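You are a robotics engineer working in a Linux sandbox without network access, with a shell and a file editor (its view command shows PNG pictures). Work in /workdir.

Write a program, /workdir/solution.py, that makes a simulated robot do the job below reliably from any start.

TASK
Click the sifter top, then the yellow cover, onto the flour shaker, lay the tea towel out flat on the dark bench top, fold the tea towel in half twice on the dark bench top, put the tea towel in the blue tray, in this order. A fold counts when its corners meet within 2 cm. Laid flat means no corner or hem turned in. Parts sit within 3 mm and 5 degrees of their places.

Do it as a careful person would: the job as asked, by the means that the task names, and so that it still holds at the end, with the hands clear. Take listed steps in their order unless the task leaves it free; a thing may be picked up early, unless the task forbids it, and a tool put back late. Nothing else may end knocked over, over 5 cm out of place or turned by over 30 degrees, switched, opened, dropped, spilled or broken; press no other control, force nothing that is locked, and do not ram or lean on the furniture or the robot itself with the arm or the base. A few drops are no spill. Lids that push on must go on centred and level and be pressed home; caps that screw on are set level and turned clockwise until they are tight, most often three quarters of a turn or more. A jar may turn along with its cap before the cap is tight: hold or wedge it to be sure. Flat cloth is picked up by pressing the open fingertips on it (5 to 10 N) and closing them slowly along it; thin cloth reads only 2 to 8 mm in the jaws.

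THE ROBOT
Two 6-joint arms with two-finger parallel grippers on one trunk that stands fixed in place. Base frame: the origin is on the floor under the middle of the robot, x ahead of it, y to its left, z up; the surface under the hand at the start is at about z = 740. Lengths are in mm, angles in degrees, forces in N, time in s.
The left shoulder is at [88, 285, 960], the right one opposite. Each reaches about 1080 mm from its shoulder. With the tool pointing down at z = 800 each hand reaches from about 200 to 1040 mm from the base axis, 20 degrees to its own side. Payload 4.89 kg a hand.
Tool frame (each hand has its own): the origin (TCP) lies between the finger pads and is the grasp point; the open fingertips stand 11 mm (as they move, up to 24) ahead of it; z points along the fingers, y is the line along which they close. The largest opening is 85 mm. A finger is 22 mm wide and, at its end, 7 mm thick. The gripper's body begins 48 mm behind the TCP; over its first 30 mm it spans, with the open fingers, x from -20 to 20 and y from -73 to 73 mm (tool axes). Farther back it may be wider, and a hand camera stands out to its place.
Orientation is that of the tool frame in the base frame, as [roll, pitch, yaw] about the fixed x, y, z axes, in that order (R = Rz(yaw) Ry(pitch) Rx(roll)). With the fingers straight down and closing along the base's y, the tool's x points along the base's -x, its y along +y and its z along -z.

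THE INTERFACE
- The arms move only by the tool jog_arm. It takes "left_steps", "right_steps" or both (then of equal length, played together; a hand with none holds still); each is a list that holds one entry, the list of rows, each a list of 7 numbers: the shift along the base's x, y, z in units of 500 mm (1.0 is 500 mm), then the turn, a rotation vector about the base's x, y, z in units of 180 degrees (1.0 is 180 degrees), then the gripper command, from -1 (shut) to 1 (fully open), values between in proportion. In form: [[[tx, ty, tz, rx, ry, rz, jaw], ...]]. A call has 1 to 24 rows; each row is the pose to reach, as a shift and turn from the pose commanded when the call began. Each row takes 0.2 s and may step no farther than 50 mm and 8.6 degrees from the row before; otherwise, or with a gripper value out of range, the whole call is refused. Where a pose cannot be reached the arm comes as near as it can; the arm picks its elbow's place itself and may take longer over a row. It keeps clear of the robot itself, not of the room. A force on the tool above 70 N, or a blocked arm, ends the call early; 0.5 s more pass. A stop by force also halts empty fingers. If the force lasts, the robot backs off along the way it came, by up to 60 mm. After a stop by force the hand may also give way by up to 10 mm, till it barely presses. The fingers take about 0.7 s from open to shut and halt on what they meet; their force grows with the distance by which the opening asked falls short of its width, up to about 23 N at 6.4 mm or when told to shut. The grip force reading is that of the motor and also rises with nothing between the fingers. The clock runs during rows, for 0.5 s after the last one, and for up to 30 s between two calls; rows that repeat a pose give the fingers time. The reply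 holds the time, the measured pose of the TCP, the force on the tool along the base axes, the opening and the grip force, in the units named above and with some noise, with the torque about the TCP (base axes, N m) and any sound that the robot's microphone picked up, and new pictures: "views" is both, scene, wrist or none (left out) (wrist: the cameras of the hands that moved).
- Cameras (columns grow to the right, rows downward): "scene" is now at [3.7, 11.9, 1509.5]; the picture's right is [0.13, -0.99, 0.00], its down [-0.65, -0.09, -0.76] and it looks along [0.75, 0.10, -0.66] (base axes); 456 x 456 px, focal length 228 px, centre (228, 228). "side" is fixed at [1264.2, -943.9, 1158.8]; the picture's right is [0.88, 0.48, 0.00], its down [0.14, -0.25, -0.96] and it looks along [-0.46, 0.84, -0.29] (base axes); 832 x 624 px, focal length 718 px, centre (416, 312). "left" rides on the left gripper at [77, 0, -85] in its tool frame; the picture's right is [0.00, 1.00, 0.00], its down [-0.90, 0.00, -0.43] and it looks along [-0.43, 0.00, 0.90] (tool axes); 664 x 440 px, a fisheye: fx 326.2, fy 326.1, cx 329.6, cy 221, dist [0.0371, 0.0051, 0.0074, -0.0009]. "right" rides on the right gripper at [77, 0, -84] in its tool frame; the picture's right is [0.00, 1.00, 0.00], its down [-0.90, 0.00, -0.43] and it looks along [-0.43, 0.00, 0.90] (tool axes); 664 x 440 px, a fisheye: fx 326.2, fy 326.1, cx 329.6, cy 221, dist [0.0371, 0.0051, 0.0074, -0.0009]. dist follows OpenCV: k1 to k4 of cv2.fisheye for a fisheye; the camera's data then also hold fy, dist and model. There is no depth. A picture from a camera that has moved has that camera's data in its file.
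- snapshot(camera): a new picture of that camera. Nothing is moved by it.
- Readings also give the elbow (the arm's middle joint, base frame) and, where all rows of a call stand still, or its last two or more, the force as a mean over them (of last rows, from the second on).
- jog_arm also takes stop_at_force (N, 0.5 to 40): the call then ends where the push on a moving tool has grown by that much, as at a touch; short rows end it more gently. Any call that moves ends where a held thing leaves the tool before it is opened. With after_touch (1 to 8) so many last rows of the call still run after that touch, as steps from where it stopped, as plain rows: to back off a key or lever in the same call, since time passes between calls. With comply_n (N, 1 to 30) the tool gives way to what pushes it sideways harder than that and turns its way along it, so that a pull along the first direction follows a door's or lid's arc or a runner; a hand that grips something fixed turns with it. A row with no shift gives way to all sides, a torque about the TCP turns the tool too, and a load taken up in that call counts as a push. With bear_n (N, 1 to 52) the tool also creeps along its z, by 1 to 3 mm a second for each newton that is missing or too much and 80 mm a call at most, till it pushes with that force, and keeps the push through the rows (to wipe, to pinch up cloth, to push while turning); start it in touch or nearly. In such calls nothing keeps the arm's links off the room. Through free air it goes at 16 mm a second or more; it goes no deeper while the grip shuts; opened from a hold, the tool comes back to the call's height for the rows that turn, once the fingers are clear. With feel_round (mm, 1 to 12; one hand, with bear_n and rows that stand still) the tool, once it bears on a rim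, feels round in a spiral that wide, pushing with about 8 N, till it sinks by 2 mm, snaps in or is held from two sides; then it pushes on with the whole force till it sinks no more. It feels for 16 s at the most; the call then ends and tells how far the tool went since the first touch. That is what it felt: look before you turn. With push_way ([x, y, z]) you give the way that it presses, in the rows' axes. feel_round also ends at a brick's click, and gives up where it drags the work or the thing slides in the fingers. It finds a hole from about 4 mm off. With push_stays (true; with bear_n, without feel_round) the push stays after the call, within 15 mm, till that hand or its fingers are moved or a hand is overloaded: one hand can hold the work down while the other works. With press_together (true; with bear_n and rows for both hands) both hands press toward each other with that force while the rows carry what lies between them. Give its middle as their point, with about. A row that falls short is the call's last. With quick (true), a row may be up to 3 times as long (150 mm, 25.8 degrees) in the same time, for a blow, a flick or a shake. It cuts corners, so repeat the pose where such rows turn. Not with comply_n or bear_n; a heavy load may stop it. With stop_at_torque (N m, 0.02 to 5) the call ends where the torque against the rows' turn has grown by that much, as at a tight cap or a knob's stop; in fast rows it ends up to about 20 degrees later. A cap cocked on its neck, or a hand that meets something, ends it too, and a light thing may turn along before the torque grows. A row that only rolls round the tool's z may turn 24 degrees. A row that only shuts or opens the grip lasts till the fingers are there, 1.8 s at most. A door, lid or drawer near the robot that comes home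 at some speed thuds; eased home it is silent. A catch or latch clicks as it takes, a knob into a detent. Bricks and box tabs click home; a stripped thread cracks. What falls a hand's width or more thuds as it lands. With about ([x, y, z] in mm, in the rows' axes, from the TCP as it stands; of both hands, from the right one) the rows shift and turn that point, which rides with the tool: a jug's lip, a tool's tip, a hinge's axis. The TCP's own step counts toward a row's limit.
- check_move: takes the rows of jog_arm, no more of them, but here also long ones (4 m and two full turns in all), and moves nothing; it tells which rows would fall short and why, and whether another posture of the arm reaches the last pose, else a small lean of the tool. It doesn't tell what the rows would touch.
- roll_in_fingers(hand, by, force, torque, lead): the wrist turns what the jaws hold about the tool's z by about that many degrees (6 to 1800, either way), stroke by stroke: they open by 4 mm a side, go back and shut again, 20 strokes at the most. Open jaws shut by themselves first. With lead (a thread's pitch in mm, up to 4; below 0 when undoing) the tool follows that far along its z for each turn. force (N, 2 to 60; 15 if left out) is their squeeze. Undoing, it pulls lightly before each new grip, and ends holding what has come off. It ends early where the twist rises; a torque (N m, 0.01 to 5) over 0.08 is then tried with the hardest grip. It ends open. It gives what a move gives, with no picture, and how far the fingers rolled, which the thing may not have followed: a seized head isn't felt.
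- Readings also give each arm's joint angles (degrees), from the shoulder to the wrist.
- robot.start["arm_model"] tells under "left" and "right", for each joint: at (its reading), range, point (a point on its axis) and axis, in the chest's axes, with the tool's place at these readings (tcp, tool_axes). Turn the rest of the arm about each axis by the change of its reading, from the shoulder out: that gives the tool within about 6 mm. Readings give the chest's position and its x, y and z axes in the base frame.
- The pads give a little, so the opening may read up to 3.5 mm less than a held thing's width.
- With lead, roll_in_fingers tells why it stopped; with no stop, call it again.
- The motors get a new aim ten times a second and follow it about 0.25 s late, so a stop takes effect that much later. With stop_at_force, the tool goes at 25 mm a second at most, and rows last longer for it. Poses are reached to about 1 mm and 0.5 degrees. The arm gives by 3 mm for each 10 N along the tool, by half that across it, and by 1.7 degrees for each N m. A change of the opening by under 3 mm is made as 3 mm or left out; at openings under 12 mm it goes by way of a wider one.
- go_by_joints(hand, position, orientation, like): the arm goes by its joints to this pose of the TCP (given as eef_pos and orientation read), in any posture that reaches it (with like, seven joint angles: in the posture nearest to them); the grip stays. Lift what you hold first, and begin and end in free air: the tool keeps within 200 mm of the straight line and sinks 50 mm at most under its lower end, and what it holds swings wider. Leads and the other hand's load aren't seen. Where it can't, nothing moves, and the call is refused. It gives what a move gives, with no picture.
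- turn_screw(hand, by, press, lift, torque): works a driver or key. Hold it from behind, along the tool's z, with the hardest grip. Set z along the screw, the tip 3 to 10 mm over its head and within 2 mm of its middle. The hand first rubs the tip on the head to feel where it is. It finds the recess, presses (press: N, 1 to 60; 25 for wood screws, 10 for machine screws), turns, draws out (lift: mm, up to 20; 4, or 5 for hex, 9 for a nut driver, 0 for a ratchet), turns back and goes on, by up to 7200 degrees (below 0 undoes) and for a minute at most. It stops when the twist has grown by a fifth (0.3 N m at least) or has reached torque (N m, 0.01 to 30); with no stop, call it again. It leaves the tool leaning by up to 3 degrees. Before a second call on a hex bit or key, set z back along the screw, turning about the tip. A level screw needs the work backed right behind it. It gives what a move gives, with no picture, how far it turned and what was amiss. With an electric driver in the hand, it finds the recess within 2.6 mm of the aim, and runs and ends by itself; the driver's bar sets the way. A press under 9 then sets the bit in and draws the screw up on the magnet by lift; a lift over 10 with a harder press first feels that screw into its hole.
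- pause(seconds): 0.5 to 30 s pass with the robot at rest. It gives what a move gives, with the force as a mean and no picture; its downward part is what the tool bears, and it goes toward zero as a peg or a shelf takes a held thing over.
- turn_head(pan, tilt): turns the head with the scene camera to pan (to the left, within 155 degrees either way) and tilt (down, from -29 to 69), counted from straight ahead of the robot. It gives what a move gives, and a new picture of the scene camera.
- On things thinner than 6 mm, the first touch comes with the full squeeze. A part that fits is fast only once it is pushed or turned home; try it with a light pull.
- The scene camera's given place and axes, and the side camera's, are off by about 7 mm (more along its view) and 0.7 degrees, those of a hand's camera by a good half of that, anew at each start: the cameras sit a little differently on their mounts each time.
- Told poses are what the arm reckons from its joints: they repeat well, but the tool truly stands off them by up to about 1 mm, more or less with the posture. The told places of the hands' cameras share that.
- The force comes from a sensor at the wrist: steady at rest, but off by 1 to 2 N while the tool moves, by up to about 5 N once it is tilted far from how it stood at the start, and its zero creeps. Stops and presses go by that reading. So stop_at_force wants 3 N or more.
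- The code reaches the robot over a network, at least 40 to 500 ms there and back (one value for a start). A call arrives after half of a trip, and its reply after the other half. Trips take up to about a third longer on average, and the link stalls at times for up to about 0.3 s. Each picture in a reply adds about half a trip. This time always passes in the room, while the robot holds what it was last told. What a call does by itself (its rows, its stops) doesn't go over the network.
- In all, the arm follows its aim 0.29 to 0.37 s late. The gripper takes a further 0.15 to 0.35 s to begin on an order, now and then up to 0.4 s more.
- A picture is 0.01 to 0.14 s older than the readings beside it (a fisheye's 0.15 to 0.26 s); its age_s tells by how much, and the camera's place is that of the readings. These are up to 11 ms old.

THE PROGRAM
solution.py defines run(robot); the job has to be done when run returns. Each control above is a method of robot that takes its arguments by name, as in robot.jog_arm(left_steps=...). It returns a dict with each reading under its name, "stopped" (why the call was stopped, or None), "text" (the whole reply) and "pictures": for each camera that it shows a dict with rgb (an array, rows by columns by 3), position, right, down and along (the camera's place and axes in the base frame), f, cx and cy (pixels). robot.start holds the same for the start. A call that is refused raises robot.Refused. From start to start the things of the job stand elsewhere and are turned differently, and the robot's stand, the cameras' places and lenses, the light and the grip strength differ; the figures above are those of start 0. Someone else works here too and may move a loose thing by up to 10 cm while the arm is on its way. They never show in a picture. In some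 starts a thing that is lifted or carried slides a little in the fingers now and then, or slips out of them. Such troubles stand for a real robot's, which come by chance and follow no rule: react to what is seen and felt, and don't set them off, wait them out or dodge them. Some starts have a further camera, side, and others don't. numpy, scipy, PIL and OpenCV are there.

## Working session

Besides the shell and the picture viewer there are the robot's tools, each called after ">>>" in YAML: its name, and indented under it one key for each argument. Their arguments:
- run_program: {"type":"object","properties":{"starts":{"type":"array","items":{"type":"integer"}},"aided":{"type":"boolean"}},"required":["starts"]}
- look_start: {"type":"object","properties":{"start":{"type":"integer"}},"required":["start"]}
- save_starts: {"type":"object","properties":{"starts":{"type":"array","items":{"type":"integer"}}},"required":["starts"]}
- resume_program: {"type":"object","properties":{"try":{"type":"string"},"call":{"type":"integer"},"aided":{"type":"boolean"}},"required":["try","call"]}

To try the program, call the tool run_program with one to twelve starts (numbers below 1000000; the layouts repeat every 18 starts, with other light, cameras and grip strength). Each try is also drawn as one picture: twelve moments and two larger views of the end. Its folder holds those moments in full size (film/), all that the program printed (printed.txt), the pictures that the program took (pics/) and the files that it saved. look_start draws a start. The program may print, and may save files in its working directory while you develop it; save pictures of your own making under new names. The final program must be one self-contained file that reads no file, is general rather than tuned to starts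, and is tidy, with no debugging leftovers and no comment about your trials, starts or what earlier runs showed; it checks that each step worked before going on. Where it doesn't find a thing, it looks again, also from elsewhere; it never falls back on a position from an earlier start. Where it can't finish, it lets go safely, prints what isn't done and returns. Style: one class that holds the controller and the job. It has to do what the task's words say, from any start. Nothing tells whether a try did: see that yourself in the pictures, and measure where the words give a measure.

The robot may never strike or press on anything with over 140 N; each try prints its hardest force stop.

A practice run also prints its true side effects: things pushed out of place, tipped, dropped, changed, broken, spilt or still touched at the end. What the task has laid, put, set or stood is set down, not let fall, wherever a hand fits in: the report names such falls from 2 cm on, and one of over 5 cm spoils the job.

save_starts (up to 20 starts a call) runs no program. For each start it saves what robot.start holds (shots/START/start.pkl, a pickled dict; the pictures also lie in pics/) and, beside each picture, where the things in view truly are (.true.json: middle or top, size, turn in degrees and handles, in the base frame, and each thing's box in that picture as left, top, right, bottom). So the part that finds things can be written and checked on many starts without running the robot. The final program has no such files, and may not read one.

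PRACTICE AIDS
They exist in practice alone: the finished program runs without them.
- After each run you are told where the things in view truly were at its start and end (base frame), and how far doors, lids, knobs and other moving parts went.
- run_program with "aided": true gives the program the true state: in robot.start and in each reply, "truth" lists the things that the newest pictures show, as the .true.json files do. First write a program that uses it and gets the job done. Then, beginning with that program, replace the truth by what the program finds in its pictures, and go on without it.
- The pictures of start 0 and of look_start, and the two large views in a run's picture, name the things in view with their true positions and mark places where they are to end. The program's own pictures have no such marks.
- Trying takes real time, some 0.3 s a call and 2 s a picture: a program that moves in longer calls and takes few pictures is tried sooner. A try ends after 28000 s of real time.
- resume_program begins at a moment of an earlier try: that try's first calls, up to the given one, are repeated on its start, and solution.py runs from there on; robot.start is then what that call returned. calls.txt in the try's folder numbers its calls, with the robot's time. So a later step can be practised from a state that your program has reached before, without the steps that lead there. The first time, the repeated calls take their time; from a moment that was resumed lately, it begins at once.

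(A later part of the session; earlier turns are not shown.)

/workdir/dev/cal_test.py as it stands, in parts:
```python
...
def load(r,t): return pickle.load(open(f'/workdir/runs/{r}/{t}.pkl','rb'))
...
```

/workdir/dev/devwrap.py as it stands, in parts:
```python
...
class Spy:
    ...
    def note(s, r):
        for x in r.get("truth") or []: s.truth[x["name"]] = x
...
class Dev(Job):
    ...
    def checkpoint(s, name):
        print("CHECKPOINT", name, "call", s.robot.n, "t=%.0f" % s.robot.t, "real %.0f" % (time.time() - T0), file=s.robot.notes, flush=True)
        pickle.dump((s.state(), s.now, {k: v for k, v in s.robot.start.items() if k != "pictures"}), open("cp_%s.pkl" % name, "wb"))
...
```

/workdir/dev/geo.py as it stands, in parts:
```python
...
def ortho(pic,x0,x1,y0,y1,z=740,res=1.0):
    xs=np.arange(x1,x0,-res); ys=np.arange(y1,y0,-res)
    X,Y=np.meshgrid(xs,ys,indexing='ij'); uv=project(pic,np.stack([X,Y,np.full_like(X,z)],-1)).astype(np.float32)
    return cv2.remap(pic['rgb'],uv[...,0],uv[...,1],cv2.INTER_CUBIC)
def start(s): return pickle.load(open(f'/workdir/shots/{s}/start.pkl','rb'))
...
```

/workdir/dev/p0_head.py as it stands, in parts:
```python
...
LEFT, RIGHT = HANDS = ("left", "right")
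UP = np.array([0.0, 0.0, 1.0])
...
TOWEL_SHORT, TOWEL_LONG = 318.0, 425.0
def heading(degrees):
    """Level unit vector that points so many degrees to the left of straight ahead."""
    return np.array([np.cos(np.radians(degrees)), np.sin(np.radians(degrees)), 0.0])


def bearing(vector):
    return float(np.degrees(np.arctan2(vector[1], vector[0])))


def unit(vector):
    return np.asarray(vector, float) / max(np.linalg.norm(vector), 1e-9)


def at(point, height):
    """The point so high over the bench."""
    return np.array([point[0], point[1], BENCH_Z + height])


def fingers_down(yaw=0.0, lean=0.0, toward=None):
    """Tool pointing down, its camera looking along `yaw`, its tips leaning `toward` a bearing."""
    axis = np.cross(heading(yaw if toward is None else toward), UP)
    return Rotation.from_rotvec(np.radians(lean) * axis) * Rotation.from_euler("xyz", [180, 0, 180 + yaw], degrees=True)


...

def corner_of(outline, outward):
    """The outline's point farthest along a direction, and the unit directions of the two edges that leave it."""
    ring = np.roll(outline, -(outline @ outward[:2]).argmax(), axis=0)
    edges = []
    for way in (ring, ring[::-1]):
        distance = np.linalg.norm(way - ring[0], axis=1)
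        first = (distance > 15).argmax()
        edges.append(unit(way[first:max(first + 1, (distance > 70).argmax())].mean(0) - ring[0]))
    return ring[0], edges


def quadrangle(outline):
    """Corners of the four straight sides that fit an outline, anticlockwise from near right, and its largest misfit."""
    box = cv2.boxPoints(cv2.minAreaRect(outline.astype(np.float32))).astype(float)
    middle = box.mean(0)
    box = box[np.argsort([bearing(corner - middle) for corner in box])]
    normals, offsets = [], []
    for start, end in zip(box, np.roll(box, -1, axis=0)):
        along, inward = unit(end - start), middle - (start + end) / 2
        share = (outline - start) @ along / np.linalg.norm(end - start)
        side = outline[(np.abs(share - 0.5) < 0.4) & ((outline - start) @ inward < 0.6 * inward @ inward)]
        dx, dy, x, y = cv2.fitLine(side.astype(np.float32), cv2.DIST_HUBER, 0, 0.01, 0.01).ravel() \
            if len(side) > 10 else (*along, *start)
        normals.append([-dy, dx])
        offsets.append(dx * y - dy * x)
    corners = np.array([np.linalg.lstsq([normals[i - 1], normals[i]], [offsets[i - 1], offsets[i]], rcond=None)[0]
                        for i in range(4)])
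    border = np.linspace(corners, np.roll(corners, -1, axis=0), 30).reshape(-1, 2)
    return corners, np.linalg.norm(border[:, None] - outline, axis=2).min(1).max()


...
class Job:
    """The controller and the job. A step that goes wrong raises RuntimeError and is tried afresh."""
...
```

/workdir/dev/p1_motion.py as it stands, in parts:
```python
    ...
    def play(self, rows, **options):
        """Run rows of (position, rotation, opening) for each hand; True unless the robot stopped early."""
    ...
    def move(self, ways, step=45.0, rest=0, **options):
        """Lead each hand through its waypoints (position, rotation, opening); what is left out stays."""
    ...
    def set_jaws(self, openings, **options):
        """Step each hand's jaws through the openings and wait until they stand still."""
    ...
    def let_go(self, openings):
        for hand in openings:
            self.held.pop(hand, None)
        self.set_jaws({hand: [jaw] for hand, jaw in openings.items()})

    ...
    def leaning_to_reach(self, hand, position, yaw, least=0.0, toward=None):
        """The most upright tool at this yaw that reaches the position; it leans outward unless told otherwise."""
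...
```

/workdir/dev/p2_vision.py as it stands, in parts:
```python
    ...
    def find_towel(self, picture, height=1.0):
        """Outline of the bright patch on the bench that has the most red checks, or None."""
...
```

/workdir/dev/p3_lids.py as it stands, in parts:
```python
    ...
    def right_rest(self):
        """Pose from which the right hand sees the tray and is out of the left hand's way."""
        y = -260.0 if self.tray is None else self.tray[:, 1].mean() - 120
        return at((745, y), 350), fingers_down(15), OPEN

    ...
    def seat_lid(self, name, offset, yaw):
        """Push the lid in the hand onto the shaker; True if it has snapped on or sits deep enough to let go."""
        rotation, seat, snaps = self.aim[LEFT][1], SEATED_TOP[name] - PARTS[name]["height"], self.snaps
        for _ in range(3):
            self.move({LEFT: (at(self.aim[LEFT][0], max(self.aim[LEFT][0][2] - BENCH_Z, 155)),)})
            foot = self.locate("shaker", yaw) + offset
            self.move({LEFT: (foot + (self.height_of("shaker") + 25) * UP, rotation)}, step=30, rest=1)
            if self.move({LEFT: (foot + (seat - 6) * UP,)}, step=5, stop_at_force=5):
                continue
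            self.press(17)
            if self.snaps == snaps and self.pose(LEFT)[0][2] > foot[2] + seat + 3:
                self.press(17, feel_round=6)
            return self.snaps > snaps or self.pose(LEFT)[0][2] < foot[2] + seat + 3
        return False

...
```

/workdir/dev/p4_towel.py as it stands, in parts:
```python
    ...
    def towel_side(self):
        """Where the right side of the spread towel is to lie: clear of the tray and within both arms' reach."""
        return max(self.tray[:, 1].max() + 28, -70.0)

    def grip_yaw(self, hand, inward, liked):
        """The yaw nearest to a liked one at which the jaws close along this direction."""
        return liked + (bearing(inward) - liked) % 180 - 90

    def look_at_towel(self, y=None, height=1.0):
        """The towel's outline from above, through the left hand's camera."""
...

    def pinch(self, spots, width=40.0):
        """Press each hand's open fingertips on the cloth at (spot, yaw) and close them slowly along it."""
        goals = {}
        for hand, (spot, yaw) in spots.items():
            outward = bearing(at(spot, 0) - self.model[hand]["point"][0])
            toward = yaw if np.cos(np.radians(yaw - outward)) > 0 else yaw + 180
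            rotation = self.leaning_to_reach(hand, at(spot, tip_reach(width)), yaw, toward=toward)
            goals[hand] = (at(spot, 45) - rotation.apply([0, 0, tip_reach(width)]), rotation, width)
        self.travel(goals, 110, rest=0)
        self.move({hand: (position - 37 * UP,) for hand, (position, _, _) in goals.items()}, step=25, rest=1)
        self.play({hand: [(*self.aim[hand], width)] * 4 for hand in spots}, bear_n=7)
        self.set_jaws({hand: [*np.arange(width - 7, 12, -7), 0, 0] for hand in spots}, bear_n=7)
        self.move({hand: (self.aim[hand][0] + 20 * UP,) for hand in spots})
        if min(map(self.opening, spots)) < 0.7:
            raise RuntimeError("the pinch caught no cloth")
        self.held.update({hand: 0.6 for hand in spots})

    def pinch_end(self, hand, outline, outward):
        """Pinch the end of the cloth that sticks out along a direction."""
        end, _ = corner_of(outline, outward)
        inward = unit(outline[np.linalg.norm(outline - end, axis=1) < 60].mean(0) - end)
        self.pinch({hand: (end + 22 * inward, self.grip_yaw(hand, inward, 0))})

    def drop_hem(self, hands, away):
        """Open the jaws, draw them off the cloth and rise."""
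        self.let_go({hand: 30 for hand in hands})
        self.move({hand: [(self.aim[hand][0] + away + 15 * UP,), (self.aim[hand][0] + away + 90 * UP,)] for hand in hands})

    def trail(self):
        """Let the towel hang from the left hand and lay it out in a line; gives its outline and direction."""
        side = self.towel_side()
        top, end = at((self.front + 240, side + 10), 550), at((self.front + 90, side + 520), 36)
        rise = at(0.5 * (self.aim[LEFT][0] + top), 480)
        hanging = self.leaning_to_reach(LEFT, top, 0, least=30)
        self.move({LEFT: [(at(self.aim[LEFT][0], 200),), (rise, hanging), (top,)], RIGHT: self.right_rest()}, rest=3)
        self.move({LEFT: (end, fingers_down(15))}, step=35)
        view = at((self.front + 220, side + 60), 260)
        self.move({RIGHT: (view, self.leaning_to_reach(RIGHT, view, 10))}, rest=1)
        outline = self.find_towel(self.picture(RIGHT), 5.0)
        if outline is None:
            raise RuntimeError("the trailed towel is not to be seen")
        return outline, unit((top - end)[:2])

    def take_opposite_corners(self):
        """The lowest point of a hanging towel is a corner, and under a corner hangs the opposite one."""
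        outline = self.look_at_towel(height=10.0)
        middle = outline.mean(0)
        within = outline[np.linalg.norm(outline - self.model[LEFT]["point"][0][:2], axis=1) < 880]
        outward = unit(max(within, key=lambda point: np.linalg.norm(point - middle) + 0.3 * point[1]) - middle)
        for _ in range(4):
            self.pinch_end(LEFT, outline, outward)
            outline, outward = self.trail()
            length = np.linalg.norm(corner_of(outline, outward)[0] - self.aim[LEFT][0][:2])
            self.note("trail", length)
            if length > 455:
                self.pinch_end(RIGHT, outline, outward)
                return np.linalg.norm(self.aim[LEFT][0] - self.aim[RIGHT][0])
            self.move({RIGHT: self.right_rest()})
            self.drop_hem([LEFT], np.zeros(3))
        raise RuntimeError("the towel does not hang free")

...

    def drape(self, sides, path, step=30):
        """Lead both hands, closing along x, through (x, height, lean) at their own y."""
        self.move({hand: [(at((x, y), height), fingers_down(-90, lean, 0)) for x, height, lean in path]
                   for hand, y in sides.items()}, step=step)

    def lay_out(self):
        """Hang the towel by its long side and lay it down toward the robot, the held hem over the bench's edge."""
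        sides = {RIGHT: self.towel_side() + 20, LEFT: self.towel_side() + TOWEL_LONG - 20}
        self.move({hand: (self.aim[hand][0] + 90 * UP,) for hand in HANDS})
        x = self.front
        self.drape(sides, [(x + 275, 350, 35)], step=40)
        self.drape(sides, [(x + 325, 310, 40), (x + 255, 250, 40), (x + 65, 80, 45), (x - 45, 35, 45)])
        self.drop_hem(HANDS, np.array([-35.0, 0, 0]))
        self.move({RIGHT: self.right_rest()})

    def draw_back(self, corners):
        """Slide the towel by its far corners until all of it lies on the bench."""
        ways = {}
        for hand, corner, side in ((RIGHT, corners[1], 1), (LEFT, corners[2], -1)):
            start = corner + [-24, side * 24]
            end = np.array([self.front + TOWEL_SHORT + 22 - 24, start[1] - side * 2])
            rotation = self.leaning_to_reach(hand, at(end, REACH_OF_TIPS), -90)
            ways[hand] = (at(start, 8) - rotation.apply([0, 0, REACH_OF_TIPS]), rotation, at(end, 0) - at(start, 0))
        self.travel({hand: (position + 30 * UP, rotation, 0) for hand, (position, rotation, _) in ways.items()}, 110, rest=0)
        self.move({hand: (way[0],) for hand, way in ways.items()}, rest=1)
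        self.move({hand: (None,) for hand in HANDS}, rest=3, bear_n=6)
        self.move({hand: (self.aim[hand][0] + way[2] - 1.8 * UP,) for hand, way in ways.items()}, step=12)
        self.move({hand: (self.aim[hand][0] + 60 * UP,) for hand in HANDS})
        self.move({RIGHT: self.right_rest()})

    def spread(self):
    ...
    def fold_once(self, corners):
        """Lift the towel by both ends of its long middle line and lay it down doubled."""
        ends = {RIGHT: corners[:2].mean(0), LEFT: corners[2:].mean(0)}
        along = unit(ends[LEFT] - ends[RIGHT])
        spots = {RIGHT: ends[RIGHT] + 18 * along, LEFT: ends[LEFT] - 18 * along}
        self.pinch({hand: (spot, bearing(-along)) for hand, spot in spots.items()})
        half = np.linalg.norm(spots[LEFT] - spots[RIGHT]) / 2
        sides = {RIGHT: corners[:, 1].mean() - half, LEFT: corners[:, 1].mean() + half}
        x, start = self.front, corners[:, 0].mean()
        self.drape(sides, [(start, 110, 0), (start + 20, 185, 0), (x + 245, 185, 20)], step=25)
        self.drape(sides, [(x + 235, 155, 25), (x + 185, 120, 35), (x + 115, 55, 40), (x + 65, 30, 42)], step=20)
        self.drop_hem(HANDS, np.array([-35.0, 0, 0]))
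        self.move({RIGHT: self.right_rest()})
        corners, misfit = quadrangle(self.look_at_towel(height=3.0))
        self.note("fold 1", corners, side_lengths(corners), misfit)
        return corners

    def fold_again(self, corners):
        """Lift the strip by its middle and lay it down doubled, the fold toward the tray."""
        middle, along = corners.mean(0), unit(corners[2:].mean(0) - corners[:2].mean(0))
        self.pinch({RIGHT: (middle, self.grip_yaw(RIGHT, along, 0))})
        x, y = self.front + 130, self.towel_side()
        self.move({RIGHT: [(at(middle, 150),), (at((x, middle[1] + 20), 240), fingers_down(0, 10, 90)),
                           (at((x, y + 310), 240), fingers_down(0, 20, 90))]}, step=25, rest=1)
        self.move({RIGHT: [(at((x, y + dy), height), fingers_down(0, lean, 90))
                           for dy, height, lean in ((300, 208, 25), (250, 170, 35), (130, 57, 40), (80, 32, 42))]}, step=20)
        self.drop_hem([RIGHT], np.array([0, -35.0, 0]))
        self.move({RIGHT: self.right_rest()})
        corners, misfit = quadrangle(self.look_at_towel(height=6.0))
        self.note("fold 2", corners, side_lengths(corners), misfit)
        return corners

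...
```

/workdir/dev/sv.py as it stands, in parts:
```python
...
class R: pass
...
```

```bash
cd /workdir && cat > dev/notes.sh <<'EOF'
#!/bin/bash
n=${1:-$(ls /workdir/runs | tail -1 | cut -c1-3)}
for d in /workdir/runs/${n}_*; do echo "== $(basename $d)"; cut -c1-${2:-250} $d/notes.txt; done
EOF
chmod +x dev/notes.sh; dev/notes.sh
```

```text
== 012_start0
CHECKPOINT lids call 66 t=104 real 161
trail #77 t134 389 | T [[695, 440, 741], [728, 184, 742], [779, 78, 746], [772, 112, 767]] open 0.37 top 33
nd(LEFT, outline, outward)
    ~~~~~~~~~~~~~~^^^^^^^^^^^^^^^^^^^^^^^^
  File "solution.py", line 701, in pinch_end
    self.pinch({hand: (end + 22 * inward, self.grip_yaw(hand, inward, 0))})
    ~~~~~~~~~~^^^^^^^^^^^^^^^^^^^^^^^^^^^^^^^^^^^^^^^^^^^^^^^^^^^^^^^^^^^^^
  File "solution.py", line 694, in pinch
    raise RuntimeError("the pinch caught no cloth")
RuntimeError: the pinch caught no cloth

== 012_start13
CHECKPOINT lids call 56 t=101 real 147
trail #67 t130 421 | T [[693, 490, 749], [815, 334, 741], [817, 75, 741], [851, 153, 743]] open 0.35 top 33
nd(LEFT, outline, outward)
    ~~~~~~~~~~~~~~^^^^^^^^^^^^^^^^^^^^^^^^
  File "solution.py", line 701, in pinch_end
    self.pinch({hand: (end + 22 * inward, self.grip_yaw(hand, inward, 0))})
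    ~~~~~~~~~~^^^^^^^^^^^^^^^^^^^^^^^^^^^^^^^^^^^^^^^^^^^^^^^^^^^^^^^^^^^^^
  File "solution.py", line 694, in pinch
    raise RuntimeError("the pinch caught no cloth")
RuntimeError: the pinch caught no cloth

== 012_start15
the left hand lost its load #16 t33 | T [[816, 326, 741], [768, 243, 741], [903, 84, 754], [822, 116, 776]] open 0.19 top 71
the left hand lost its load #46 t94 | T [[809, 333, 741], [767, 242, 741], [903, 84, 753], [820, 116, 772]] open 0.20 top 72
CHECKPOINT lids call 80 t=169 real 277
trail #91 t203 414 | T [[702, 542, 759], [723, 351, 741], [741, 113, 741], [773, 178, 741]] open 0.41 top 34
nd(LEFT, outline, outward)
    ~~~~~~~~~~~~~~^^^^^^^^^^^^^^^^^^^^^^^^
  File "solution.py", line 701, in pinch_end
    self.pinch({hand: (end + 22 * inward, self.grip_yaw(hand, inward, 0))})
    ~~~~~~~~~~^^^^^^^^^^^^^^^^^^^^^^^^^^^^^^^^^^^^^^^^^^^^^^^^^^^^^^^^^^^^^
  File "solution.py", line 694, in pinch
    raise RuntimeError("the pinch caught no cloth")
RuntimeError: the pinch caught no cloth

== 012_start17
CHECKPOINT lids call 56 t=92 real 132
trail #67 t118 453 | T [[625, 458, 741], [689, 194, 741], [736, 3, 772], [779, 122, 750]] open 0.38 top 36
trail #79 t151 442 | T [[877, 60, 744], [839, 138, 743], [651, 438, 781], [677, 203, 756]] open 0.42 top 41
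nd(LEFT, outline, outward)
    ~~~~~~~~~~~~~~^^^^^^^^^^^^^^^^^^^^^^^^
  File "solution.py", line 701, in pinch_end
    self.pinch({hand: (end + 22 * inward, self.grip_yaw(hand, inward, 0))})
    ~~~~~~~~~~^^^^^^^^^^^^^^^^^^^^^^^^^^^^^^^^^^^^^^^^^^^^^^^^^^^^^^^^^^^^^
  File "solution.py", line 694, in pinch
    raise RuntimeError("the pinch caught no cloth")
RuntimeError: the pinch caught no cloth

== 012_start4
CHECKPOINT lids call 46 t=80 real 127
trail #57 t111 427 | T [[706, 487, 761], [776, 287, 741], [782, 57, 741], [769, 125, 742]] open 0.44 top 30
5, in trail
    self.move({LEFT: (end, fingers_down(15))}, step=35)
    ~~~~~~~~~^^^^^^^^^^^^^^^^^^^^^^^^^^^^^^^^^^^^^^^^^^
  File "solution.py", line 257, in move
    finished = self.play({hand: way + way[-1:] * rest for hand, way in rows.items()}, **options)
  File "solution.py", line 230, in play
    raise RuntimeError(f"the {hand} hand lost its load")
RuntimeError: the left hand lost its load

== 012_start8
CHECKPOINT lids call 56 t=92 real 138
trail #67 t123 470 | T [[656, 520, 741], [694, 246, 741], [687, 49, 741], [796, 266, 742]] open 0.49 top 27
bared #79 t150 [858, 312] -92 139 | T [[635, 460, 741], [861, 267, 745], [647, -3, 761], [895, 162, 742]] open 0.55 top 42
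 (most recent call last):
  File "solution.py", line 908, in run
    c = j.spread(); j.checkpoint("flat")
  File "solution.py", line 792, in spread
    self.take_long_side(self.take_opposite_corners())
    ~~~~~~~~~~~~~~~~~~~^^^^^^^^^^^^^^^^^^^^^^^^^^^^^^
  File "solution.py", line 757, in take_long_side
    raise RuntimeError("no second corner lies bare")
RuntimeError: no second corner lies bare
```

```bash
cd /workdir && cat > dev/pv.py <<'EOF'
import sys,glob,pickle,cv2,numpy as np
sys.path.insert(0,'/workdir/dev')
from geo import ortho
def tile(f,box,res=1.0,z=742,mark=True):
    d=pickle.load(open(f,'rb')); p=d['pic']
    im=ortho(p,*box,z,res)[:,:,::-1].copy()
    t=d['truth'].get('tea towel')
    if t and mark:
        for c in t['own_corners']: cv2.circle(im,(int((box[3]-c[1])/res),int((box[1]-c[0])/res)),3,(0,255,0),-1)
    cv2.putText(im,f.split('/')[-2][4:]+' '+f.split('/')[-1][:-4],(3,14),0,0.45,(0,255,255),1)
    return im
def sheet(ims,cols,out='/workdir/tmp/a.png'):
    while len(ims)%cols: ims.append(ims[0]*0)
    cv2.imwrite(out,np.vstack([np.hstack(ims[i:i+cols]) for i in range(0,len(ims),cols)]))
if __name__=='__main__':
    cols=int(sys.argv[1]); res=float(sys.argv[2]); box=[int(x) for x in sys.argv[3].split(',')]
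    fs=[f for a in sys.argv[4:] for f in sorted(glob.glob('/workdir/runs/'+a+'.pkl'))]
    sheet([tile(f,box,res) for f in fs],cols)
EOF
python3 dev/pv.py 3 1.2 580,960,-100,580 '012_*/*_trail' '012_start8/079*'; tail -n 8 runs/012_start0/log.txt | cut -c1-200;  tail -n 7 runs/012_start13/log.txt | cut -c1-200; tail -n 9 runs/012_start4/log.txt | cut -c1-250
```

```text
78 t=136.5 spread>take_opposite_corners {} | r [746.0, -366.9, 1090.3] F[0.2, 0.3, 0.1] w85.1 g0.0 
79 t=138.0 drop_hem>let_go>set_jaws {} | l [667.7, 449.8, 776.5] F[-0.3, -0.1, 0.0] w30.4 g0.1 
80 t=139.3 spread>take_opposite_corners>drop_hem {} | l [667.4, 449.8, 865.9] F[0.0, 0.0, -0.2] w30.4 g0.1 
81 t=142.2 pinch_end>pinch>travel {} | l [776.8, 99.5, 807.1] F[0.4, 0.1, -0.2] w40.5 g0.0 
82 t=143.5 take_opposite_corners>pinch_end>pinch {} | l [776.7, 99.0, 771.0] F[-0.3, 0.0, 1.6] w40.5 g0.3 
83 t=145.0 take_opposite_corners>pinch_end>pinch {'bear_n': 7} | l [776.9, 99.1, 768.2] F[-1.5, 0.2, 5.5] w40.7 g1.0 
84 t=147.7 pinch_end>pinch>set_jaws {'bear_n': 7} | l [777.0, 99.9, 769.9] F[-1.5, 1.2, 7.5] w0.0 g18.9 
85 t=148.6 take_opposite_corners>pinch_end>pinch {} | l [775.9, 99.6, 785.7] F[-0.1, 0.2, -0.5] w0.0 g18.9 
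69 t=134.7 drop_hem>let_go>set_jaws {} | l [666.9, 469.4, 775.8] F[-0.4, 0.4, 1.0] w30.1 g0.1 
70 t=136.2 spread>take_opposite_corners>drop_hem {} | l [666.8, 469.4, 865.5] F[-1.0, 0.1, 0.9] w30.1 g0.0 
71 t=139.4 pinch_end>pinch>travel {} | l [805.7, 94.3, 807.2] F[-0.7, 0.3, 0.6] w40.0 g0.1 
72 t=140.9 take_opposite_corners>pinch_end>pinch {} | l [806.1, 95.0, 769.9] F[-0.3, 0.1, 1.4] w40.0 g0.1 
73 t=142.7 take_opposite_corners>pinch_end>pinch {'bear_n': 7} | l [806.1, 95.2, 765.0] F[-0.5, 0.6, 2.2] w40.0 g0.4 
74 t=150.3 pinch_end>pinch>set_jaws {'bear_n': 7} | l [806.3, 95.2, 766.0] F[-0.3, 0.8, 6.7] w0.0 g1.3 
75 t=151.4 take_opposite_corners>pinch_end>pinch {} | l [805.9, 95.3, 782.4] F[-0.1, 0.1, 0.5] w0.0 g0.1 
59 t=115.5 drop_hem>let_go>set_jaws {} | l [665.6, 468.6, 776.5] F[0.1, 0.2, 0.0] w30.0 g0.1 
60 t=117.0 spread>take_opposite_corners>drop_hem {} | l [665.6, 468.6, 865.9] F[0.1, -0.2, 0.2] w30.0 g0.2 
61 t=120.5 pinch_end>pinch>travel {} | l [765.3, 75.2, 807.6] F[0.4, 0.1, 0.5] w40.0 g0.1 
62 t=122.0 take_opposite_corners>pinch_end>pinch {} | l [765.8, 75.2, 770.1] F[-0.1, 0.2, 0.5] w40.0 g0.1 
63 t=123.7 take_opposite_corners>pinch_end>pinch {'bear_n': 7} | l [766.1, 74.9, 765.4] F[-0.9, 0.3, 8.3] w40.4 g1.0 
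64 t=131.4 pinch_end>pinch>set_jaws {'bear_n': 7} | l [766.1, 74.8, 767.2] F[1.1, 0.5, 5.7] w2.0 g6.2 
65 t=132.5 take_opposite_corners>pinch_end>pinch {} | l [765.3, 75.3, 783.6] F[0.0, 0.1, 0.4] w1.6 g6.2 
66 t=136.8 spread>take_opposite_corners>trail {} | l [815.8, -41.0, 1286.3] F[0.7, 0.0, 0.6] w1.2 g4.4 | r [746.2, -317.2, 1090.4] F[-0.3, -0.6, -0.2] w85.2 g0.1 
67 t=138.8 spread>take_opposite_corners>trail {} | l [781.6, 75.7, 1170.2] F[0.6, 0.0, 0.8] w0.0 g0.1 ['stopped in row 6 (left hand): the held thing left the tool; the commanded pose is now the measured one']
```

View /workdir/tmp/a.png

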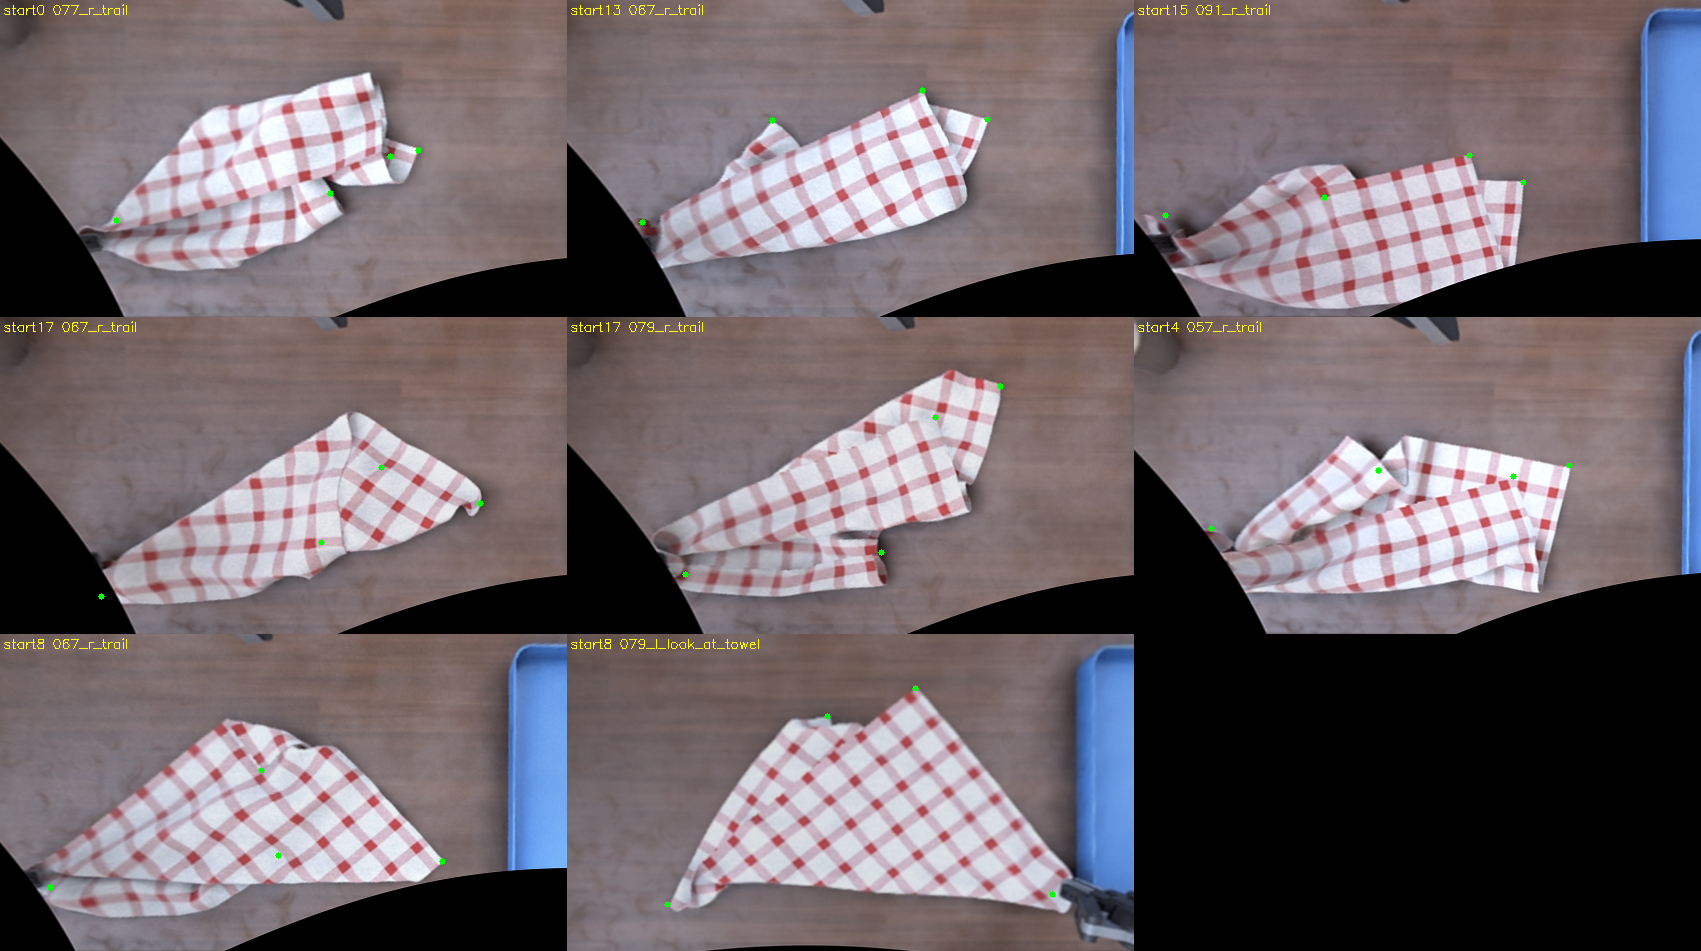

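```bash
cd /workdir && for s in 0 4 8 13 15 17; do echo == $s; grep -h -A1 "bear_n': 7" runs/012_start$s/log.txt | grep -v "^--" | sed 's/take_opposite_corners>//; s/pinch_end>//' | cut -c1-130; done; grep -n "" runs/012_start13/calls.txt | sed -n 72,76p | cut -c1-900
```

```text
== 0
71 t=113.0 pinch {'bear_n': 7} | l [800.3, 209.4, 767.4] F[-0.6, 0.3, 6.0] w40.5 g0.3 
72 t=120.5 pinch>set_jaws {'bear_n': 7} | l [800.2, 209.0, 768.3] F[1.1, -1.3, 7.3] w3.7 g7.3 
73 t=121.3 pinch {} | l [799.5, 209.9, 784.9] F[0.0, -0.1, -0.3] w2.3 g6.2 
83 t=145.0 pinch {'bear_n': 7} | l [776.9, 99.1, 768.2] F[-1.5, 0.2, 5.5] w40.7 g1.0 
84 t=147.7 pinch>set_jaws {'bear_n': 7} | l [777.0, 99.9, 769.9] F[-1.5, 1.2, 7.5] w0.0 g18.9 
85 t=148.6 pinch {} | l [775.9, 99.6, 785.7] F[-0.1, 0.2, -0.5] w0.0 g18.9 
== 4
51 t=90.0 pinch {'bear_n': 7} | l [853.4, 290.3, 769.3] F[-0.3, 0.1, 6.2] w40.8 g0.3 
52 t=97.2 pinch>set_jaws {'bear_n': 7} | l [853.0, 290.3, 770.5] F[1.0, 0.6, 6.4] w4.0 g6.8 
53 t=98.4 pinch {} | l [852.6, 290.2, 786.4] F[0.3, -0.1, -0.2] w4.0 g7.1 
63 t=123.7 pinch {'bear_n': 7} | l [766.1, 74.9, 765.4] F[-0.9, 0.3, 8.3] w40.4 g1.0 
64 t=131.4 pinch>set_jaws {'bear_n': 7} | l [766.1, 74.8, 767.2] F[1.1, 0.5, 5.7] w2.0 g6.2 
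65 t=132.5 pinch {} | l [765.3, 75.3, 783.6] F[0.0, 0.1, 0.4] w1.6 g6.2 
== 8
61 t=102.0 pinch {'bear_n': 7} | l [870.8, 309.4, 768.7] F[0.2, -0.8, 5.3] w40.3 g0.3 
62 t=109.4 pinch>set_jaws {'bear_n': 7} | l [871.9, 309.0, 769.2] F[0.9, -0.2, 6.6] w2.3 g4.8 
63 t=110.4 pinch {} | l [871.3, 308.9, 784.6] F[0.0, -0.4, 0.0] w2.3 g4.7 
70 t=128.1 pinch {'bear_n': 7} | r [689.3, 71.2, 764.9] F[-1.8, -1.3, 9.7] w39.9 g0.9 
71 t=135.1 pinch>set_jaws {'bear_n': 7} | r [689.5, 71.8, 766.4] F[0.1, 1.3, 7.0] w2.6 g7.3 
72 t=136.1 pinch {} | r [689.3, 70.6, 781.8] F[-0.1, -0.1, -0.3] w2.3 g5.5 
== 13
61 t=112.0 pinch {'bear_n': 7} | l [797.2, 357.0, 768.7] F[-0.4, 0.4, 4.8] w40.8 g0.1 
62 t=115.7 pinch>set_jaws {'bear_n': 7} | l [797.2, 356.9, 770.2] F[-0.9, 0.5, 7.7] w4.5 g30.0 
63 t=116.9 pinch {} | l [796.7, 357.0, 787.5] F[-0.4, 0.6, -0.8] w4.5 g29.7 
73 t=142.7 pinch {'bear_n': 7} | l [806.1, 95.2, 765.0] F[-0.5, 0.6, 2.2] w40.0 g0.4 
74 t=150.3 pinch>set_jaws {'bear_n': 7} | l [806.3, 95.2, 766.0] F[-0.3, 0.8, 6.7] w0.0 g1.3 
75 t=151.4 pinch {} | l [805.9, 95.3, 782.4] F[-0.1, 0.1, 0.5] w0.0 g0.1 
== 15
85 t=180.3 pinch {'bear_n': 7} | l [783.2, 310.6, 768.0] F[1.1, 0.3, 4.1] w40.0 g0.6 
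86 t=187.7 pinch>set_jaws {'bear_n': 7} | l [783.3, 311.0, 768.0] F[-0.6, 0.1, 7.2] w2.8 g10.5 
87 t=189.0 pinch {} | l [782.7, 311.2, 785.1] F[-0.1, 0.0, 0.2] w2.5 g10.2 
97 t=217.3 pinch {'bear_n': 7} | l [728.1, 131.0, 763.6] F[-0.9, 0.8, 8.3] w40.9 g0.4 
98 t=225.3 pinch>set_jaws {'bear_n': 7} | l [728.5, 131.0, 765.3] F[-1.2, 0.8, 7.1] w0.0 g2.1 
99 t=226.7 pinch {} | l [727.3, 130.8, 782.4] F[0.0, 0.2, -0.1] w0.0 g0.1 
== 17
61 t=101.0 pinch {'bear_n': 7} | l [800.8, 239.4, 767.0] F[0.1, 0.3, 5.2] w40.5 g1.0 
62 t=104.4 pinch>set_jaws {'bear_n': 7} | l [800.8, 239.9, 767.5] F[0.8, 0.4, 7.9] w1.5 g41.5 
63 t=105.4 pinch {} | l [800.0, 239.4, 783.8] F[-0.6, 0.3, -0.8] w1.5 g42.3 
73 t=130.2 pinch {'bear_n': 7} | l [746.5, 25.8, 764.0] F[-0.5, 0.5, 7.1] w40.9 g1.1 
74 t=137.7 pinch>set_jaws {'bear_n': 7} | l [746.8, 25.9, 766.5] F[1.3, 1.4, 5.6] w2.9 g14.9 
75 t=138.7 pinch {} | l [746.1, 25.8, 782.5] F[0.4, 0.4, 0.0] w2.9 g15.1 
85 t=162.8 pinch {'bear_n': 7} | l [864.5, 78.0, 763.4] F[-1.3, 0.4, 9.0] w40.1 g1.7 
86 t=169.8 pinch>set_jaws {'bear_n': 7} | l [865.2, 78.0, 765.0] F[0.6, 1.1, 7.6] w0.0 g1.9 
87 t=170.8 pinch {} | l [864.6, 78.7, 781.3] F[-0.4, 0.4, -0.2] w0.0 g0.1 
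72:72 140.9 s jog_arm
73:73 142.7 s jog_arm
74:74 150.3 s jog_arm
75:75 151.4 s jog_arm
```

```bash
cd /workdir && grep -h -B1 "shut" runs/00[3-7]_start0/printed.txt | cut -c1-200 | head -30; sed -n 55,100p dev/base.py | cut -c1-220
```

```text
touch t=71.2 left [822.1 143.6 764.9] F [-0.8 -0.4  7.1] w 41.2 g 1.2 stop: None 
shut t=74.7 left [821.9 144.1 766.8] F [1.2 0.6 6. ] w 2.3 g 23.0 stop: None 
--
touch t=97.8 right [ 615.6 -100.3  763.8] F [-1.2 -1.   8.7] w 40.7 g 0.7 stop: None 
shut t=105.3 left [622.2 274.8 766.6] F [1.  0.5 6.4] w 10.8 g 21.6 stop: None 
shut t=105.3 right [615.7 -99.7 765.8] F [-1.7 -0.9  9.1] w 2.3 g 22.6 stop: None 
--
touch t=124.5 right [ 665.  -102.5  764.7] F [-0.4 -0.8  6.7] w 40.5 g 1.3 stop: None 
shut t=133.4 left [636.9 281.7 766.8] F [ 1.7 -0.1  6.9] w 4.8 g 2.8 stop: None 
shut t=133.4 right [ 665.8 -102.2  767. ] F [-1.3  1.1  7.1] w 6.9 g 5.5 stop: None 
--
touch t=66.8 left [822.  142.9 764.9] F [-1.5  0.3  8.6] w 41.2 g 2.2 stop: None 
shut t=70.6 left [821.8 144.  766.7] F [-1.   1.   7.2] w 2.8 g 7.6 stop: None 
--
touch t=102.3 right [ 695.5 -109.1  764.2] F [-1.6 -0.8  8.6] w 40.5 g 1.2 stop: None 
shut t=110.3 left [702.6 283.4 766.5] F [0.6 0.3 6.3] w 2.3 g 22.2 stop: None 
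shut t=110.3 right [ 695.5 -109.   766. ] F [ 0.5 -0.2  7.3] w 5.3 g 3.7 stop: None 
                p, R, j = v[i:i + 24][-1]
                s.jaw[h] = j
                pm, Rm = s.pose(h)
                if r["stopped"] or "bear_n" in kw or np.linalg.norm(pm - p) > 6 or (Rm * R.inv()).magnitude() > 0.05:
                    if not r["stopped"] and "bear_n" not in kw: print("  short", h, pm - p, np.degrees((Rm * R.inv()).magnitude()))
                    s.cmd[h] = (pm, Rm)
                else: s.cmd[h] = (p, R)
            if r["stopped"]:
                break
        return r
    def move(s, step=45.0, turn=8.0, hold=0, **kw):
        """left=/right= : waypoint (p,R,jaw) or list of them; None keeps."""
        ways = {h: kw.pop(h) for h in HANDS if h in kw}
        ways = {h: (w if isinstance(w, list) else [w]) for h, w in ways.items()}
        m = max(len(w) for w in ways.values())
        cur = {h: (*s.cmd[h], s.jaw[h]) for h in ways}
        plan = {h: [] for h in ways}
        for k in range(m):
            nxt = {}
            for h, w in ways.items():
                t = list(w[min(k, len(w) - 1)]) + [None, None]
                nxt[h] = (cur[h][0] if t[0] is None else np.array(t[0], float), cur[h][1] if t[1] is None else t[1], cur[h][2] if t[2] is None else t[2])
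            n = max(max(np.linalg.norm(nxt[h][0] - cur[h][0]) / step, np.degrees((nxt[h][1] * cur[h][1].inv()).magnitude()) / turn) for h in ways)
            n = max(1, int(np.ceil(n)))
            for h in ways:
                (p0, R0, j0), (p1, R1, j1) = cur[h], nxt[h]
                w = (R1 * R0.inv()).as_rotvec()
                for i in range(1, n + 1):
                    plan[h].append((p0 + (p1 - p0) * i / n, Rot.from_rotvec(w * i / n) * R0, j1))
            cur = nxt
        for h in ways: plan[h] += [plan[h][-1]] * hold
        return s.rows(plan, **kw)
    def grip(s, h, w, n=1, **kw):
        p, R = s.cmd[h]; j0 = s.jaw[h]
        return s.rows({h: [(p, R, j0 + (w - j0) * (i + 1) / n) for i in range(n)]}, **kw)
    def snap(s, cam, tag=None):
        r = s.note(s.robot.snapshot(camera=cam))
        pic = r["pictures"][cam]
        if tag: s.save(pic, tag)
        return pic
    def save(s, pic, tag):
        pickle.dump(dict(pic=pic, truth=dict(s.truth), r={k: v for k, v in s.r.items() if k not in ("pictures", "truth")}), open(f"{tag}.pkl", "wb"))
        cv2.imwrite(f"{tag}.png", pic["rgb"][:, :, ::-1])
    def show(s, h, tag=""):
        p, R = s.pose(h)
        print(tag, "t=%.1f" % s.r["t"], h, p, "F", s.force(h), "w", s.width(h), "g", s.r[h + "_grasp_force"], "stop:", s.r["stopped"], s.r.get("sound", ""))
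```

```bash
cd /workdir/dev && python3 - <<'EOF'
s=open('p0_head.py').read()
a=s.index("def corner_of"); b=s.index("def quadrangle")
s=s[:a]+'''def tip_of(outline, outward):
    """The outline's point farthest along a direction, and the direction from it into the cloth."""
    tip = outline[(outline @ outward[:2]).argmax()]
    return tip, unit(outline[np.linalg.norm(outline - tip, axis=1) < 45].mean(0) - tip)


def square_corners(outline):
    """Sharp right-angled corners of an outline, each as its place and the directions of its two hems."""
    found = []
    for index in {int((outline @ heading(angle)[:2]).argmax()) for angle in range(0, 360, 20)}:
        ring = np.roll(outline, -index, axis=0) - outline[index]
        legs = [way[6:max(8, (np.linalg.norm(way, axis=1) > 55).argmax())] for way in (ring, ring[::-1])]
        hems = [unit(leg[len(leg) // 2:].mean(0) - leg[:len(leg) // 2].mean(0)) for leg in legs]
        bend = max(np.abs(leg @ [hem[1], -hem[0]]).max() for leg, hem in zip(legs, hems))
        if abs(hems[0] @ hems[1]) < 0.35 and bend < 7:
            found.append((bend, outline[index], *hems))
    return [corner[1:] for corner in sorted(found, key=lambda corner: corner[0])]


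'''+s[b:]
open('p0_head.py','w').write(s)
s=open('p4_towel.py').read()
s=s.replace("def pinch(self, spots, width=40.0):","def pinch(self, spots, width=34.0):")
s=s.replace('''        self.set_jaws({hand: [*np.arange(width - 7, 12, -7), 0, 0] for hand in spots}, bear_n=7)
''','''        self.play({hand: [(*self.aim[hand], jaw) for jaw in (width / 2 + 7, 14)] for hand in spots}, bear_n=7)
        self.set_jaws({hand: [0, 0] for hand in spots})
''')
a=s.index("    def pinch_end"); b=s.index("    def drop_hem")
s=s[:a]+'''    def pinch_tip(self, hand, outline, outward):
        """Pinch the end of the cloth that sticks out along a direction."""
        tip, inward = tip_of(outline, outward)
        self.pinch({hand: (tip + 30 * inward, self.grip_yaw(np.array([inward[1], -inward[0]]), -45 if hand == LEFT else 45))}, 30.0)

'''+s[b:]
s=s.replace("def grip_yaw(self, hand, inward, liked)","def grip_yaw(self, inward, liked)").replace("self.grip_yaw(RIGHT, ","self.grip_yaw(")
a=s.index("    def take_opposite_corners"); b=s.index("    def drape")
s=s[:a]+'''    def take_corner(self):
        """The lowest point of a hanging towel is a corner: the right hand takes it while the left holds on."""
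        outline = self.look_at_towel(height=10.0)
        middle = outline.mean(0)
        within = outline[np.linalg.norm(outline - self.model[LEFT]["point"][0][:2], axis=1) < 880]
        outward = unit(max(within, key=lambda point: np.linalg.norm(point - middle) + 0.3 * point[1]) - middle)
        for _ in range(4):
            self.pinch_tip(LEFT, outline, outward)
            outline, outward = self.trail()
            length = np.linalg.norm(tip_of(outline, outward)[0] - self.aim[LEFT][0][:2])
            self.note("trail", length)
            if length > 385:
                return self.pinch_tip(RIGHT, outline, outward)
            self.move({RIGHT: self.right_rest()})
            self.drop_hem([LEFT], np.zeros(3))
        raise RuntimeError("the towel does not hang free")

    def take_long_side(self):
        """Drape the towel to bare its free corners, and change the left hand over until both hold one long side."""
        for _ in range(4):
            span = np.linalg.norm((self.aim[LEFT][0] - self.aim[RIGHT][0])[:2])
            drop = TOWEL_LONG if span < 330 else 290.0
            sides = {RIGHT: self.towel_side() + 60, LEFT: self.towel_side() + 60 + span}
            x, ways = self.front + 325, {}
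            for hand, y in sides.items():
                yaw = self.grip_yaw(self.aim[hand][1].apply([0, 1, 0]), -90 if hand == LEFT else 90)
                top = at((x, y), drop + 30)
                leaning = self.leaning_to_reach(hand, top, -90 if hand == LEFT else 90, least=20, toward=0)
                ways[hand] = [(self.aim[hand][0] + 120 * UP,), (top, leaning), (at((x - drop - 25, y), 36), fingers_down(-90 if hand == LEFT else 90, 15, 0))]
            self.move({hand: way[:2] for hand, way in ways.items()}, rest=3)
            self.move({hand: way[2:] for hand, way in ways.items()}, step=30)
            let_go_at, held = (self.aim[hand][0][:2] for hand in HANDS)
            self.drop_hem([LEFT], np.zeros(3))
            bare = [corner for corner in square_corners(self.look_at_towel(sides[RIGHT] + 270))
                    if 230 < np.linalg.norm(corner[0] - held) < 440 and corner[0][0] > max(self.front, let_go_at[0]) + 60]
            self.note("bared", span, [np.linalg.norm(corner[0] - held) for corner in bare])
            if not bare:
                break
            corner, *hems = max(bare, key=lambda corner: np.linalg.norm(corner[0] - held) > 365)
            across, along = sorted(hems, key=lambda hem: hem @ (held - corner))
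            across = unit(across - (across @ along) * along)
            self.pinch({LEFT: (corner + 17 * along + 25 * across, self.grip_yaw(across, -110))})
            if np.linalg.norm(corner - held) > 365:
                return
        raise RuntimeError("no second corner lies bare")

'''+s[b:]
s=s.replace('''self.move({hand: [(at((x, y), height), fingers_down(-90, lean, 0)) for x, height, lean in path]''','''self.move({hand: [(at((x, y), height), fingers_down(-90 if hand == LEFT else 90, lean, 0)) for x, height, lean in path]''')
s=s.replace("self.take_long_side(self.take_opposite_corners())","self.take_corner()\n        self.take_long_side()")
s=s.replace("+ way[2] - 1.8 * UP,)","+ way[2],)")
s=s.replace("REACH_OF_TIPS), -90)","REACH_OF_TIPS), 90 * side)")
s=s.replace("self.pinch({hand: (spot, bearing(-along)) for hand, spot in spots.items()})","self.pinch({hand: (spot, bearing(-along if hand == LEFT else along)) for hand, spot in spots.items()}, 40.0)")
s=s.replace("self.pinch({RIGHT: (middle, self.grip_yaw(along, 0))})","self.pinch({RIGHT: (middle, self.grip_yaw(along, 0))}, 44.0)")
s=s.replace("self.pinch({RIGHT: (spine + 20 * inward, self.grip_yaw(inward, 0))})","self.pinch({RIGHT: (spine + 20 * inward, self.grip_yaw(inward, 0))}, 48.0)")
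s=s.replace("self.towel_side() + 20, LEFT: self.towel_side() + TOWEL_LONG - 20}","self.towel_side() + 24, LEFT: self.towel_side() + TOWEL_LONG - 22}")
s=s.replace("(x - 45, 35, 45)","(x - 55, 35, 45)")
s=s.replace("view = at((self.front + 220, side + 60), 260)","view = at((self.front + 185, side + 70), 290)")
open('p4_towel.py','w').write(s)
s=open('r2.py').read()
s=s.replace('''        c = j.spread(); j.checkpoint("flat")''','''        for _ in range(3):
            try: c = j.spread(); break
            except RuntimeError as e:
                j.note(str(e)); j.let_go({h: 40 for h in HANDS}); j.move({h: (j.aim[h][0] + 60 * UP,) for h in HANDS}); j.move({RIGHT: j.right_rest()})
        j.checkpoint("flat")''').replace("[-400:]","[-200:]")
open('r2.py','w').write(s)
EOF
./mk.sh p0_head.py p1_motion.py p2_vision.py p3_lids.py p4_towel.py devwrap.py r2.py
python3 - <<'EOF'
from sv import *
for f in sorted(glob.glob('../runs/012_*/*_trail.pkl'))+glob.glob('../runs/012_start8/079*.pkl'):
    d=pickle.load(open(f,'rb')); r=R(); r.start=start(0); j=S.Job(r); j.__dict__.update(d['state'])
    o=j.find_towel(d['pic'],3); print(f[12:],[c[0].round().tolist() for c in S.square_corners(o)],np.array(d['truth']['tea towel']['own_corners'])[:,:2].tolist())
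EOF
```

```text
ok
start0/077_r_trail.pkl [[872.0, 138.0]] [[695.0, 440.0], [728.0, 184.0], [779.0, 78.0], [772.0, 112.0]]
start13/067_r_trail.pkl [[816.0, 76.0], [817.0, 77.0], [812.0, 76.0]] [[693.0, 490.0], [815.0, 334.0], [817.0, 75.0], [851.0, 153.0]]
start15/091_r_trail.pkl [[742.0, 114.0], [740.0, 113.0]] [[702.0, 542.0], [723.0, 351.0], [741.0, 113.0], [773.0, 178.0]]
start17/067_r_trail.pkl [] [[625.0, 458.0], [689.0, 194.0], [736.0, 3.0], [779.0, 122.0]]
start17/079_r_trail.pkl [[877.0, 62.0]] [[877.0, 60.0], [839.0, 138.0], [651.0, 438.0], [677.0, 203.0]]
start4/057_r_trail.pkl [[778.0, 57.0], [780.0, 58.0], [781.0, 61.0]] [[706.0, 487.0], [776.0, 287.0], [782.0, 57.0], [769.0, 125.0]]
start8/067_r_trail.pkl [] [[656.0, 520.0], [694.0, 246.0], [687.0, 49.0], [796.0, 266.0]]
start8/079_l_look_at_towel.pkl [[894.0, 160.0]] [[635.0, 460.0], [861.0, 267.0], [647.0, -3.0], [895.0, 162.0]]
```

```bash
cd /workdir/dev && python3 - <<'EOF'
s=open('p4_towel.py').read()
s=s.replace("-45 if hand == LEFT else 45))}, 30.0)","-60 if hand == LEFT else 80))}, 30.0)")
s=s.replace("self.leaning_to_reach(LEFT, top, 0, least=30)","self.leaning_to_reach(LEFT, top, -70, least=30)").replace("(end, fingers_down(15))","(end, fingers_down(-75))")
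s=s.replace('''                yaw = self.grip_yaw(self.aim[hand][1].apply([0, 1, 0]), -90 if hand == LEFT else 90)
''','')
open('p4_towel.py','w').write(s)
EOF
./mk.sh p0_head.py p1_motion.py p2_vision.py p3_lids.py p4_towel.py devwrap.py r2.py
```

```text
ok
```

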